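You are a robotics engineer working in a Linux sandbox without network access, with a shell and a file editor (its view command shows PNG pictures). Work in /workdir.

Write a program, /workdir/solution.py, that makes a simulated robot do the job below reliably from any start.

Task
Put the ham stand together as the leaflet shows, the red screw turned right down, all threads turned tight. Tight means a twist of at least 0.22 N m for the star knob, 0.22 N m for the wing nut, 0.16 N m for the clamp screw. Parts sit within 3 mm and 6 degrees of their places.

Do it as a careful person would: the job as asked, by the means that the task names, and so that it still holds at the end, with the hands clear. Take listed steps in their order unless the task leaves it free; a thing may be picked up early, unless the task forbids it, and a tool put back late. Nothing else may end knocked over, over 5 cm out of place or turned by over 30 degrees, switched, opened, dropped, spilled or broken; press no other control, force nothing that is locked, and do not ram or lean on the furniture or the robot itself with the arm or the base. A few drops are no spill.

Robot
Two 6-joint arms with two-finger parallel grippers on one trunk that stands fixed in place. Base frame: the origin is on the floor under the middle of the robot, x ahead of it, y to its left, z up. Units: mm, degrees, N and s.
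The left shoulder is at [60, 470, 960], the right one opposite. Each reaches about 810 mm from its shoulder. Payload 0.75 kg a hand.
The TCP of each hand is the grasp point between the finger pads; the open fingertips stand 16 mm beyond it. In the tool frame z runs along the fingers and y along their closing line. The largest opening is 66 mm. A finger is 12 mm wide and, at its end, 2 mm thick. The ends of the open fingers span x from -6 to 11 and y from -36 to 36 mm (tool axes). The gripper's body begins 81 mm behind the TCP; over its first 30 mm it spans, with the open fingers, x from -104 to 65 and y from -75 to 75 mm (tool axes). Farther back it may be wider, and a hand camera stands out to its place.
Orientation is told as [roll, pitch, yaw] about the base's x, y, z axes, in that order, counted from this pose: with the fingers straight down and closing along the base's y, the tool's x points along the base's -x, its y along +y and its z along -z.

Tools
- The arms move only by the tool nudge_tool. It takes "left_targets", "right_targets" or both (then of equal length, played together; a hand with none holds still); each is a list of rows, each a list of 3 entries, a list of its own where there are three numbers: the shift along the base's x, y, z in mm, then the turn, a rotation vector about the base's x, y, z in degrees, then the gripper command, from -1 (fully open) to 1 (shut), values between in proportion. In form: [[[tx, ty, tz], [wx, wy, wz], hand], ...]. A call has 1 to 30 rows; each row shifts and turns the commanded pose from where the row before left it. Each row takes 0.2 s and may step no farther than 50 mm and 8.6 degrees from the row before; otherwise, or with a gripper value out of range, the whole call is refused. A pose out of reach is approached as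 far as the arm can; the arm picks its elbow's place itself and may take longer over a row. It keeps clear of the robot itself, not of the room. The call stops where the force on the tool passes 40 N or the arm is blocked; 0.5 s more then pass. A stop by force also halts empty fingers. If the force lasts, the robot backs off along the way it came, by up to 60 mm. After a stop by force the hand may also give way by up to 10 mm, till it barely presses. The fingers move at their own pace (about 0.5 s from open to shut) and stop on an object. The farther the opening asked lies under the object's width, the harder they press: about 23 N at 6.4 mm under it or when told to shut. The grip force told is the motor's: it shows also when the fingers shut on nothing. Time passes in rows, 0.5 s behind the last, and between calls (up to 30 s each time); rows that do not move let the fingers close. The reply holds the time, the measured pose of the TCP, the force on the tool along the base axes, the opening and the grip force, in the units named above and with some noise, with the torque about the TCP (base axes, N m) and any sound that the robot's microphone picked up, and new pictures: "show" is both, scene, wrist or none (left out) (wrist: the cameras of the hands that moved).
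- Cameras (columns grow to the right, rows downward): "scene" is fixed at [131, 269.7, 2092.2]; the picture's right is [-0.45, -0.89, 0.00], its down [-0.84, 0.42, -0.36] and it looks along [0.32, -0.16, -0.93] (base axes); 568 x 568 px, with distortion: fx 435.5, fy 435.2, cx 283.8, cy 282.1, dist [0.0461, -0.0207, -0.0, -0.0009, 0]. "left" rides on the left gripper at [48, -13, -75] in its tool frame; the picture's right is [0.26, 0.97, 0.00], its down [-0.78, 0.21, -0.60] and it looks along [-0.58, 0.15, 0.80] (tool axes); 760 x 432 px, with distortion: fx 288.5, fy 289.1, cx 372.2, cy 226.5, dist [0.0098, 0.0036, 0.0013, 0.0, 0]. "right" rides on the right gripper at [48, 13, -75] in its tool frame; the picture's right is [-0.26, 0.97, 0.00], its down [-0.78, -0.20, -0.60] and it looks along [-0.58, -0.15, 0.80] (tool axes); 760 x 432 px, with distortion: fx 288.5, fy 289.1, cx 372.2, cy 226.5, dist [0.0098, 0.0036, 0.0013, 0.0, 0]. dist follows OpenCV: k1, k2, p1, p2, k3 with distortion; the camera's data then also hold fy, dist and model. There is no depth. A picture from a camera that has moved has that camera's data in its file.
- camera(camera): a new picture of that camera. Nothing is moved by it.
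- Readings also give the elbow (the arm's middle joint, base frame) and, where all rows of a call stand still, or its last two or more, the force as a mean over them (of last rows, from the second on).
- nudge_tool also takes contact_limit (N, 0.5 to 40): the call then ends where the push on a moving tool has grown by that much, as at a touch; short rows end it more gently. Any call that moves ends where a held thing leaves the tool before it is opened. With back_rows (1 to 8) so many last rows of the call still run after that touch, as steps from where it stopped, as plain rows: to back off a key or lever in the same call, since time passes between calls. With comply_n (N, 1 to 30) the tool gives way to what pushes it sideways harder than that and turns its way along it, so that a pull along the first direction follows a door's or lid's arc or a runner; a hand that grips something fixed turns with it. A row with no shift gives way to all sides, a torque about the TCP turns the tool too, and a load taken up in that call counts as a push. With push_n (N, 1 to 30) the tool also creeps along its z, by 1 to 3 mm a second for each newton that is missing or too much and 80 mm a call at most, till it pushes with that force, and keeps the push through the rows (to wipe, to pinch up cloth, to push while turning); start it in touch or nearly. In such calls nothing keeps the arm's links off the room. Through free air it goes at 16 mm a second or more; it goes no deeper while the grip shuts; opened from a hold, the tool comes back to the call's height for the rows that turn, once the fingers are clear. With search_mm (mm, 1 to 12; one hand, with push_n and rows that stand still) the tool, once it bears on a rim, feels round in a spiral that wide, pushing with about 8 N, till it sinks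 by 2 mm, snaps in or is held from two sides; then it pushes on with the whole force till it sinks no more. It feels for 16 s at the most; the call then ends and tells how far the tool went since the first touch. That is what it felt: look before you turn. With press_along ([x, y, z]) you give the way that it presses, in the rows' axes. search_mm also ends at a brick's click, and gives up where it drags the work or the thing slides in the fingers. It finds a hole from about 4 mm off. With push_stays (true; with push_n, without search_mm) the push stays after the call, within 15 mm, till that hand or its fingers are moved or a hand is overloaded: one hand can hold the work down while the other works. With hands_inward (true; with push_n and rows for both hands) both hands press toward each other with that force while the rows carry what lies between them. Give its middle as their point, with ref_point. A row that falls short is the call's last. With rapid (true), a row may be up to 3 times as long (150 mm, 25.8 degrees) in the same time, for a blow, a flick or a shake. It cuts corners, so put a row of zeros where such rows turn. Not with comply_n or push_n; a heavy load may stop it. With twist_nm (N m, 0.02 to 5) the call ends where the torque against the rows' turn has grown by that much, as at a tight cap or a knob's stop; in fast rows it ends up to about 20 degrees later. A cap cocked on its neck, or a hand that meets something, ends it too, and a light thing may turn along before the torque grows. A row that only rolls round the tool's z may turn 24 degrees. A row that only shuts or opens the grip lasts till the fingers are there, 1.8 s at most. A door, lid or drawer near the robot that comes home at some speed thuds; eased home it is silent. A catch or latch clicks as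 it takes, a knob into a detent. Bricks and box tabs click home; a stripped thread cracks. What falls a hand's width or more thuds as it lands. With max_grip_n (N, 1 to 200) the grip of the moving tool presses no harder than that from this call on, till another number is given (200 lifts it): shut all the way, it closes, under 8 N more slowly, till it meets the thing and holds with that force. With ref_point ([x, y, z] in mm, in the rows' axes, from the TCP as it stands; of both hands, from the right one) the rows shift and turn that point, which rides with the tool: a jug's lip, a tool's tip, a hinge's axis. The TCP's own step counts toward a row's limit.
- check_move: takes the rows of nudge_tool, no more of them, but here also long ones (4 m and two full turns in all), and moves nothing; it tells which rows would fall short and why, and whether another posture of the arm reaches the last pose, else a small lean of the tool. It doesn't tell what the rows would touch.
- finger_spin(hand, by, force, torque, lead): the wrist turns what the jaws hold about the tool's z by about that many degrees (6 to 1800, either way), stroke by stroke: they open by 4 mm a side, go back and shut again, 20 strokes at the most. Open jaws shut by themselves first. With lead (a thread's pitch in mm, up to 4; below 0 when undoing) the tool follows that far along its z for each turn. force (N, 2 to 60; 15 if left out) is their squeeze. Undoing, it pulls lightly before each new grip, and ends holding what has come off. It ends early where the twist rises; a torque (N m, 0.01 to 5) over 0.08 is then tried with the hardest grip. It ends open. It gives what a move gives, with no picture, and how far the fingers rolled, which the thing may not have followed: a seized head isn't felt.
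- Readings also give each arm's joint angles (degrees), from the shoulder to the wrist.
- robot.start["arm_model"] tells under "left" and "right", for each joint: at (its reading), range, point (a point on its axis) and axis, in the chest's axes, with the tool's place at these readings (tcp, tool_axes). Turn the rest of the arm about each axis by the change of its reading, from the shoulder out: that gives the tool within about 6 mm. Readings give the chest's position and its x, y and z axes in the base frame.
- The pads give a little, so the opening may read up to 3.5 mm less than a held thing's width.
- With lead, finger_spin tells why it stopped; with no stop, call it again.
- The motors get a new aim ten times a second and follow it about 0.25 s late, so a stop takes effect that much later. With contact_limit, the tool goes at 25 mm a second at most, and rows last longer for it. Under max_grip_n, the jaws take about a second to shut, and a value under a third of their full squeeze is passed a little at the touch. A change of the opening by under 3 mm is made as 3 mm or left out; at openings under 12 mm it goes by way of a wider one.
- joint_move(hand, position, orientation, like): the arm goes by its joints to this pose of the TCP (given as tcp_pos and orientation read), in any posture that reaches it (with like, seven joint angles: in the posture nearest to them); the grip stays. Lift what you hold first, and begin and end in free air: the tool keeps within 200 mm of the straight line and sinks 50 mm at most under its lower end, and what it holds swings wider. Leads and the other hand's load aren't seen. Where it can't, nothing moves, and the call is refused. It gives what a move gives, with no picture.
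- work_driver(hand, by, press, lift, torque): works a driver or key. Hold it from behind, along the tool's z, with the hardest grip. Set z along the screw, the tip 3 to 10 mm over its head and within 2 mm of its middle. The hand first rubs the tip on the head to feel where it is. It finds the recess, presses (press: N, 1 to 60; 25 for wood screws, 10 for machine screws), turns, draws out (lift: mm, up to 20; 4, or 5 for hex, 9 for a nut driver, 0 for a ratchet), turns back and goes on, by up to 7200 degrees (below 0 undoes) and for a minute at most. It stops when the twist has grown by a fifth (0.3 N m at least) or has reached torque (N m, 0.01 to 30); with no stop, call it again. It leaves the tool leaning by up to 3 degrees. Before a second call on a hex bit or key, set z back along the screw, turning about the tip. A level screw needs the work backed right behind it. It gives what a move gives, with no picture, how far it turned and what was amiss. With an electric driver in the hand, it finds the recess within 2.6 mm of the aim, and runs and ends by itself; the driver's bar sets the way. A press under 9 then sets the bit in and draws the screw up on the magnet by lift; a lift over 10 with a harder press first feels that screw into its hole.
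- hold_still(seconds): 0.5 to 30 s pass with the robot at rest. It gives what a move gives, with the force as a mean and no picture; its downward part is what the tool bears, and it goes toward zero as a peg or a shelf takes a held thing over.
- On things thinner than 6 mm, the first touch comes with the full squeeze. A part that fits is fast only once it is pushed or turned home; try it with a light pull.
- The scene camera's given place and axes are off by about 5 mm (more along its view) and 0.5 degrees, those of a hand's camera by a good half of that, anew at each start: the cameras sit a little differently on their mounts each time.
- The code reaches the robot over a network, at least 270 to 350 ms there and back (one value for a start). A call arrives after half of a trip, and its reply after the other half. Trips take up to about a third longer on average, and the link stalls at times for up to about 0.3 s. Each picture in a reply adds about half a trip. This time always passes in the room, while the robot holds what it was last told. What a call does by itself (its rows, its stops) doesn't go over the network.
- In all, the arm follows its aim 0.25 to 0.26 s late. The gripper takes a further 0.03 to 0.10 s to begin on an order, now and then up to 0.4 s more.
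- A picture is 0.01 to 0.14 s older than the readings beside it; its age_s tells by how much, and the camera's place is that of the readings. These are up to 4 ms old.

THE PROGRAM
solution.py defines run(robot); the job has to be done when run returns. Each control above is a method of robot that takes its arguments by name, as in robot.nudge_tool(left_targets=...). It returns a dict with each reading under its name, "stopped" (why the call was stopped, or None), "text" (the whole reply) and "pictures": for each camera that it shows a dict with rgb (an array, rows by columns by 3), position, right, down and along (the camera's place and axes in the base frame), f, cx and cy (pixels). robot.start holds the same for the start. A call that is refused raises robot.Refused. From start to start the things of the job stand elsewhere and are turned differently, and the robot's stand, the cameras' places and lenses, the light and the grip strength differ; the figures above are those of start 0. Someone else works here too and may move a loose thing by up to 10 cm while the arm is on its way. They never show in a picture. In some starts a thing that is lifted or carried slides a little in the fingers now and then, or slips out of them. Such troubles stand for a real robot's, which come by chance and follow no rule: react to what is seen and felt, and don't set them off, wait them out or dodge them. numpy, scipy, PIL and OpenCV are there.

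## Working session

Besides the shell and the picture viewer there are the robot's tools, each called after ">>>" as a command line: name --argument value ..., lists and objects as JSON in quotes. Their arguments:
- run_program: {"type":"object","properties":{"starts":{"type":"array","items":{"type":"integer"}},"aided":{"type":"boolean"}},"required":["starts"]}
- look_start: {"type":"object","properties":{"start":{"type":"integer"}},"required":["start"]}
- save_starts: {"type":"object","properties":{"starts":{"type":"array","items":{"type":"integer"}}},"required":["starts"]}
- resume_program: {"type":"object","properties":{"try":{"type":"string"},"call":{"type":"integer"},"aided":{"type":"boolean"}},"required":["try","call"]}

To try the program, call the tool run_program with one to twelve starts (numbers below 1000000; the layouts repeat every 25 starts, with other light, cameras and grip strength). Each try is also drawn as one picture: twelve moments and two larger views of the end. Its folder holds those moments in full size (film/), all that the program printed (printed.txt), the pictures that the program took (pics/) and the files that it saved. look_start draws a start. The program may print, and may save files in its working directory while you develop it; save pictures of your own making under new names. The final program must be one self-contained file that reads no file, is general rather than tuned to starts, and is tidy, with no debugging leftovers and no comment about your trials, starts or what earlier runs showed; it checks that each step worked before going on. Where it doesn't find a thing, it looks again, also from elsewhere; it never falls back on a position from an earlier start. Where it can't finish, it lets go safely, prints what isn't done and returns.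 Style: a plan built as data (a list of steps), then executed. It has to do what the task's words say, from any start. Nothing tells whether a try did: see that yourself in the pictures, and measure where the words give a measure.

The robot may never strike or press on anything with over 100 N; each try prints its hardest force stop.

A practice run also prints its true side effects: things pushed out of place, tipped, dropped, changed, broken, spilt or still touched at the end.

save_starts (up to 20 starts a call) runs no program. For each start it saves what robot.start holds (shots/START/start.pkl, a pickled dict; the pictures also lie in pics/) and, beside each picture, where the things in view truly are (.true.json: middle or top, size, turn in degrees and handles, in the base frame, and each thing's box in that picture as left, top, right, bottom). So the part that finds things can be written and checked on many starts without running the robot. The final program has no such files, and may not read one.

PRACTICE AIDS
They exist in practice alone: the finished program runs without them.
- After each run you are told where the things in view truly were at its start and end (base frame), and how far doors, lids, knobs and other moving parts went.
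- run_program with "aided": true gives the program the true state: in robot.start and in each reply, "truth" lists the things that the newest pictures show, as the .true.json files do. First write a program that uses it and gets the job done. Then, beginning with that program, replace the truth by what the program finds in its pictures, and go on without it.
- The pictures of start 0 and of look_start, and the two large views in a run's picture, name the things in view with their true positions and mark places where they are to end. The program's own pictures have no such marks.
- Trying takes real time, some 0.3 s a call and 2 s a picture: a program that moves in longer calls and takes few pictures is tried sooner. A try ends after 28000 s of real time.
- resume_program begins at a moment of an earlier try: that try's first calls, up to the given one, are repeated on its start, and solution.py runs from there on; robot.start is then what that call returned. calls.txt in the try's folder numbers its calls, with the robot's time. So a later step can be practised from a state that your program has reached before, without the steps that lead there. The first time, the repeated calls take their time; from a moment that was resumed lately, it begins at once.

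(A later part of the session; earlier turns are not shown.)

```bash
cd /workdir; for s in 21 3 17; do echo == $s; awk '/STEP 17/{p=1} p' runs/023_start$s/log.txt | cut -c1-165 | grep -v "locate\|board\|hold v\|thread v" | head -24; done; grep -h "enter\|lower" runs/023_start{13,21,3,17}/log.txt | cut -c1-110 | awk '/False/'; grep -c "put down" runs/023_start*/log.txt
```

```text
== 21
[698 1553] STEP 17 red clamp screw
[722 1611] spot 4 views; odd [('nut', array([ -40., -241.,   15.]), 'truth+0.1+2.7+0.3 tilt 121/125')] missing []
[722 1611]    ! red clamp screw: a nut beside it seems to have been moved
[726 1623]   pick right at [  18. -318.   21.] cost 19.0 pinch 0 tilt 31 hold (12.7 0.0 37.2|-0 -98 -0)
[736 1638]   put down (-30.8 23.7 46.3|31 -85 -16) fall 6.00 cost 11.0
[738 1642]   let go at (-31.7 24.6 51.1|31 -85 -16) F [1.  1.5 0.9]
[757 1707]   pick left at [-45.  22.  42.] cost 3.7 pinch 1 tilt 27 hold (0.0 2.5 44.0|101 101 -42)
[782 1745]   enter True calls 9 tilt 44 off (-0.6 0.6 -6.4|1 0 0) F [ 4.1 -4.6  2.2]
[784 1749]   let go at (-0.8 157.4 185.5|0 1 19) F [-2.6  1.5 -4. ]
[791 1759]   confirm v172 True 0.89/0.91 (0.0 0.8 8.1|0 0 19) 
[792 1761] CHECKPOINT next [17] cpu 111 mem 375
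[792 1761]   turning left tilt [40. 31. 28.] slant [0. 0. 0.] elbow [37. 47. 47.] span 82.50 h 8.1 to 4.0
[828 1878]   turning left tilt [39. 29. 24.] slant [0. 0. 0.] elbow [36. 46. 39.] span 67.50 h 4.0 to 0.0
[886 2028]   stroke  0 to 52 True open 24.80 M -0.22 F [ 3.7 -1.7  5.4] [-0.1  0.5  0.3] [ 0.7 -0.7  0.2] stopped  hand): the torque
[887 2029]   stroke slow 0 to 53 True open 24.80 M -0.16 F [ 3.1 -2.4  6.5] [ 0.7 -0.7  0.2] [ 0.7 -0.7  0.2] stopped  hand): the torque
[892 2037]   stroke  0 to 2 True open 25.40 M 0.02 F [-3.1  3.1 -4.1] [-0.5  0.4 -1.3] [-0.9 -0.5 -1.2] stopped  hand): the torque
[893 2043]   stroke slow 0 to 30 True open 28.40 M 0.44 F [ 8.6 -8.5  3.3] [-0.9 -0.5 -1.2] [ 3.5 -0.7 -1.9]  
[897 2048]   stroke  0 to 4 True open 24.80 M -0.12 F [-3.4  3.8 -0.6] [ 0.5  0.1 -0.7] [ 0.6 -0.1 -0.8] stopped  hand): the torque
[898 2054]   stroke slow 0 to 33 True open 28.40 M 0.38 F [ 4.6 -3.9 -0.4] [ 0.6 -0.1 -0.8] [ 2.8 -0.5 -1.7]  
[901 2059]   stroke  0 to 4 True open 24.80 M -0.10 F [-2.7  3.1 -1.7] [-0.8 -0.4 -1.3] [ 0.3 -0.2 -1.6] stopped  hand): the torque
[902 2061]   stroke slow 0 to 5 True open 24.80 M 0.02 F [-2.1  3.6 -1.2] [ 0.3 -0.2 -1.6] [ 0.4 -0.2 -1.6] stopped  hand): the torque
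[910 2072]   confirm v184 True 0.84/0.88 (-0.3 -1.1 -0.0|-0 -2 -102) 
[911 2074] CHECKPOINT next [] cpu 114 mem 375
== 3
[721 1596] STEP 17 red clamp screw
[730 1623]   pick right at [ 137. -523.    9.] cost 13.0 pinch 1 tilt 7 hold (0.0 10.6 45.1|86 86 -57)
[743 1642]   put down (21.2 -51.3 46.3|74 -62 -62) fall 0.00 cost 9.9
[745 1646]   let go at (21.9 -51.2 46.7|74 -62 -62) F [-1.5 -4.7  1.2]
[755 1674]   pick left at [  2. -55.  46.] cost 2.2 pinch 1 tilt 60 hold (0.0 -6.9 45.0|-110 -110 -30)
[786 1717]   enter True calls 9 tilt 32 off (1.0 0.0 -5.8|-0 -1 -0) F [ 4.7 -3.4  2.8]
[788 1720]   let go at (0.4 155.6 185.7|-0 1 -115) F [ 2.8 -1.3  2.5]
[795 1732]   confirm v163 True 0.82/0.84 (0.8 -0.2 7.4|-0 0 -115) 
[796 1734] CHECKPOINT next [17] cpu 106 mem 346
[796 1734]   turning left tilt [24. 19. 16. 12.] slant [0. 0. 0. 0.] elbow [39. 49. 51. 42.] span 90.00 h 7.4 to 0.0
[872 1956]   stroke  0 to 84 True open 25.00 M -0.33 F [-1.  -0.5  0.6] [-0.2  0.1 -2.6] [ 0.   0.5 -2.4] stopped t hand): the torqu
[873 1959]   stroke slow 0 to 87 True open 25.00 M 0.33 F [-7.   3.4 -0.7] [ 0.   0.5 -2.4] [ 0.1  0.5 -2.3]  
[876 1966]   stroke  0 to 27 True open 25.00 M -0.33 F [0.4 0.1 0. ] [ 0.6  0.1 -1.2] [-1.6 -0.1 -0.9] stopped  hand): the torque
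[877 1969]   stroke slow 0 to 32 True open 25.00 M -0.36 F [-1.1  0.8  0.5] [-1.6 -0.1 -0.9] [-1.5 -0.  -1. ] stopped  hand): the torque
[880 1973]   stroke  0 to 3 True open 28.50 M -0.35 F [-2.3  3.6 -0.6] [ 0.1 -0.5 -1.9] [ 0.  -0.2 -1.5] stopped  hand): the torque
[881 1981]   stroke slow 0 to 31 True open 25.00 M 0.33 F [ 1.6 -3.6  1.8] [ 0.  -0.2 -1.5] [-0.6 -0.1 -2.2]  
[884 1986]   stroke  0 to 1 True open 28.50 M -0.29 F [-2.5  2.8 -1. ] [-0.2  0.8 -1.2] [-0.1  0.1 -1. ] stopped  hand): the torque
[885 1992]   stroke slow 0 to 30 False open 25.40 M 0.13 F [ 1.1 -0.7  1. ] [-0.1  0.1 -1. ] [ 0.4  0.2 -1.7]  
[887 1996]   stroke  0 to 1 True open 28.50 M -0.24 F [-3.4  2.9 -0.4] [-0.6 -0.4 -1.6] [-0.2 -0.4 -1.6] stopped  hand): the torque
[888 1998]   stroke slow 0 to 2 True open 28.50 M -0.17 F [-3.3  4.  -0.7] [-0.2 -0.4 -1.6] [-0.1 -0.3 -1.7] stopped  hand): the torque
[891 2002]   stroke  0 to 3 True open 28.50 M -0.29 F [-2.8  3.1 -1.3] [ 0.3  0.5 -1.4] [ 0.5 -0.  -1.4] stopped  hand): the torque
[892 2008]   stroke slow 0 to 30 True open 25.00 M 0.34 F [ 4.4 -4.4  2.9] [ 0.5 -0.  -1.4] [-0.8 -0.2 -1.9]  
[895 2013]   stroke  0 to 1 True open 28.50 M -0.30 F [-3.2  4.  -2.3] [-0.4  0.2 -2.6] [-0.1 -0.4 -2. ] stopped  hand): the torque
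[896 2014]   stroke slow 0 to 2 True open 28.50 M -0.22 F [-3.6  3.5 -1.9] [-0.1 -0.4 -2. ] [-0.  -0.3 -2.2] stopped  hand): the torque
== 17
[700 1584] STEP 17 red clamp screw
[709 1609]   pick right at [  92. -463.   22.] cost 19.1 pinch 2 tilt 34 hold (-11.4 0.0 17.7|0 105 0)
[718 1624]   put down (21.2 -58.7 46.3|-109 -19 104) fall 0.00 cost 9.3
[720 1628]   let go at (21.3 -58.3 43.5|-109 -19 104) F [1.  0.4 3.7]
[730 1657]   pick left at [  5. -54.  42.] cost 1.9 pinch 1 tilt 51 hold (0.0 1.3 47.7|115 115 -23)
[750 1688]   enter True calls 8 tilt 22 off (1.2 -0.3 -3.9|-0 0 0) F [ 4.2 -2.6  2.7]
[752 1694]   let go at (1.6 155.4 188.6|-0 0 -24) F [-3.9  2.1 -4.6]
[759 1706]   confirm v165 True 0.88/0.93 (0.4 0.2 7.8|0 -0 -24) 
[760 1708] CHECKPOINT next [17] cpu 113 mem 361
[760 1708]   turning left tilt [12. 12. 12. 12.] slant [0. 0. 0. 0.] elbow [44. 53. 58. 59.] span 105.00 h 7.8 to 0.0
[824 1914]   stroke  0 to 90 True open 28.50 M -0.28 F [-0.2 -0.4  3.4] [ 0.1 -0.   0.2] [ 0.2  1.1 -0.2] stopped t hand): the torqu
[825 1918]   stroke slow 0 to 102 False open 28.10 M 0.16 F [-2.3  1.   0.1] [ 0.2  1.1 -0.2] [ 0.4  1.  -0.2]  
[828 1924]   stroke  0 to 6 True open 24.90 M -0.39 F [-2.   2.2 -0.4] [-0.4  0.2 -0.9] [-0.2 -0.4 -0.9] stopped  hand): the torque
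[829 1931]   stroke slow 0 to 35 True open 27.90 M 0.52 F [-0.7 -2.9  4.8] [-0.2 -0.4 -0.9] [-4.8 -1.  -1. ]  
[834 1938]   stroke  0 to 10 True open 25.10 M -0.14 F [-1.7  1.9  0.7] [ 0.2  0.1 -2.3] [-0.  -0.1 -2.2] stopped  hand): the torque
[835 1945]   stroke slow 0 to 38 True open 28.70 M 0.51 F [ 0.1 -2.3  3. ] [-0.  -0.1 -2.2] [-4.4 -0.2 -2.6]  
[839 1951]   stroke  0 to 10 True open 24.90 M -0.29 F [-2.1  2.3 -0.9] [-0.1 -0.2 -3. ] [-1.4 -1.1 -2.5] stopped  hand): the torque
[840 1958]   stroke slow 0 to 40 False open 14.60 M 0.04 F [-3.1 -0.7  4.3] [-1.4 -1.1 -2.5] [-6.4 -1.6 -1.1]  
[843 1963]   stroke  0 to 10 True open 24.90 M -0.28 F [-2.   3.2 -0.7] [ 0.   0.6 -2.8] [-0.9 -0.9 -2.8] stopped  hand): the torque
[844 1973]   stroke slow 0 to 40 False open 14.20 M -0.41 F [-3.3  0.3  2.2] [-0.9 -0.9 -2.8] [-6.1 -1.3 -1.5]  
[847 1979]   stroke  0 to 11 True open 25.10 M -0.21 F [-3.   2.2 -0.8] [ 0.2 -0.4 -2.2] [-1.8 -1.  -2.3] stopped  hand): the torque
[848 1980]   stroke slow 0 to 11 True open 24.90 M -0.03 F [-1.3  0.6  0.1] [-1.8 -1.  -2.3] [-1.7 -1.2 -2.2] stopped  hand): the torque
[851 1984]   stroke  0 to 10 True open 25.10 M -0.19 F [-2.3  1.9 -0.2] [-0.4 -0.4 -1.4] [-1.3 -0.7 -1.6] stopped  hand): the torque
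[852 1991]   stroke slow 0 to 40 True open 0.00 M 0.20 F [-7.4  4.9  0.7] [-1.3 -0.7 -1.6] [-9.8  3.6  0.1] stopped t hand): the torqu
[111 268]   lower False fall 35.00 z 208 208
[123 295]   lower False fall 6.00 z 202 202
[172 399]   lower False fall 65.00 z 213 202 191 181 181
runs/023_start10/log.txt:7
runs/023_start13/log.txt:2
runs/023_start17/log.txt:2
runs/023_start18/log.txt:4
runs/023_start20/log.txt:4
runs/023_start21/log.txt:1
runs/023_start22/log.txt:8
runs/023_start3/log.txt:1
```

```bash
cd /workdir && ls && wc -l src/*.py
```

```text
align.py
ba.py
boards.json
build.py
cal0.pkl
cal0.py
calall.log
calall.py
calls.py
cfg.py
cfg_usual.py
cj.py
cloud.npy
data
dev.py
dev_aid.py
dev_arm.py
dev_log.py
dev_run.py
diag1.py
diag2.py
dims.py
e1.py
e2.py
e3.py
e_a.py
e_b.py
e_bias.py
e_fork.py
e_thr.py
e_thr2.py
ed.py
exp1.py
export.py
finger.py
fitkin.py
hand1.pkl
hand1.py
hand2.pkl
hand2.py
hand3.py
hand4.py
jd.py
jd2.py
jd3.py
keep.txt
la.log
lab1.py
lab2.py
lab3.py
lab_a.log
lab_b.log
label.py
lag.py
lay.pkl
lay.py
lb.log
lib0.py
meas.py
mk.sh
n_tmp.pkl
net1.pkl
net2.pkl
net2.pkl.ema
net2_0.pkl
net3.pkl
net3.pkl.ema
net3b.pkl
net4.pkl
net4.pkl.ema
net4a.ema
net4a.pkl
net5.pkl
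net5.pkl.ema
net5a.ema
net5a.pkl
ortho.pkl
ortho.py
pics
relab.sh
runs
shots
slides.py
solution.py
src
src_014
start0
stiff.py
t.py
t1.py
t2.py
t3.py
ta.log
tab.py
tab2.py
tb.log
tbord.py
tc.log
td.log
tmin.py
tn1.py
tper.py
tplan.log
tplan.py
train.py
train1.log
train2.log
train3.log
train4.log
train5.log
tseg.py
tthr.py
tvis.py
v1.py
v2.py
v3.py
v4.py
v5.py
view
vw.py
vw2.py
widen.py
    15 src/00_head.py
   168 src/10_geometry.py
   126 src/20_shapes.py
   250 src/30_arm.py
   137 src/35_room.py
    58 src/38_net.py
   218 src/40_camera.py
   181 src/55_fit.py
    60 src/60_routes.py
   311 src/65_grasps.py
   216 src/70_bench.py
   560 src/80_job.py
    52 src/90_plan.py
    14 src/95_run.py
  1503 src/99_weights.py
  3869 total
```

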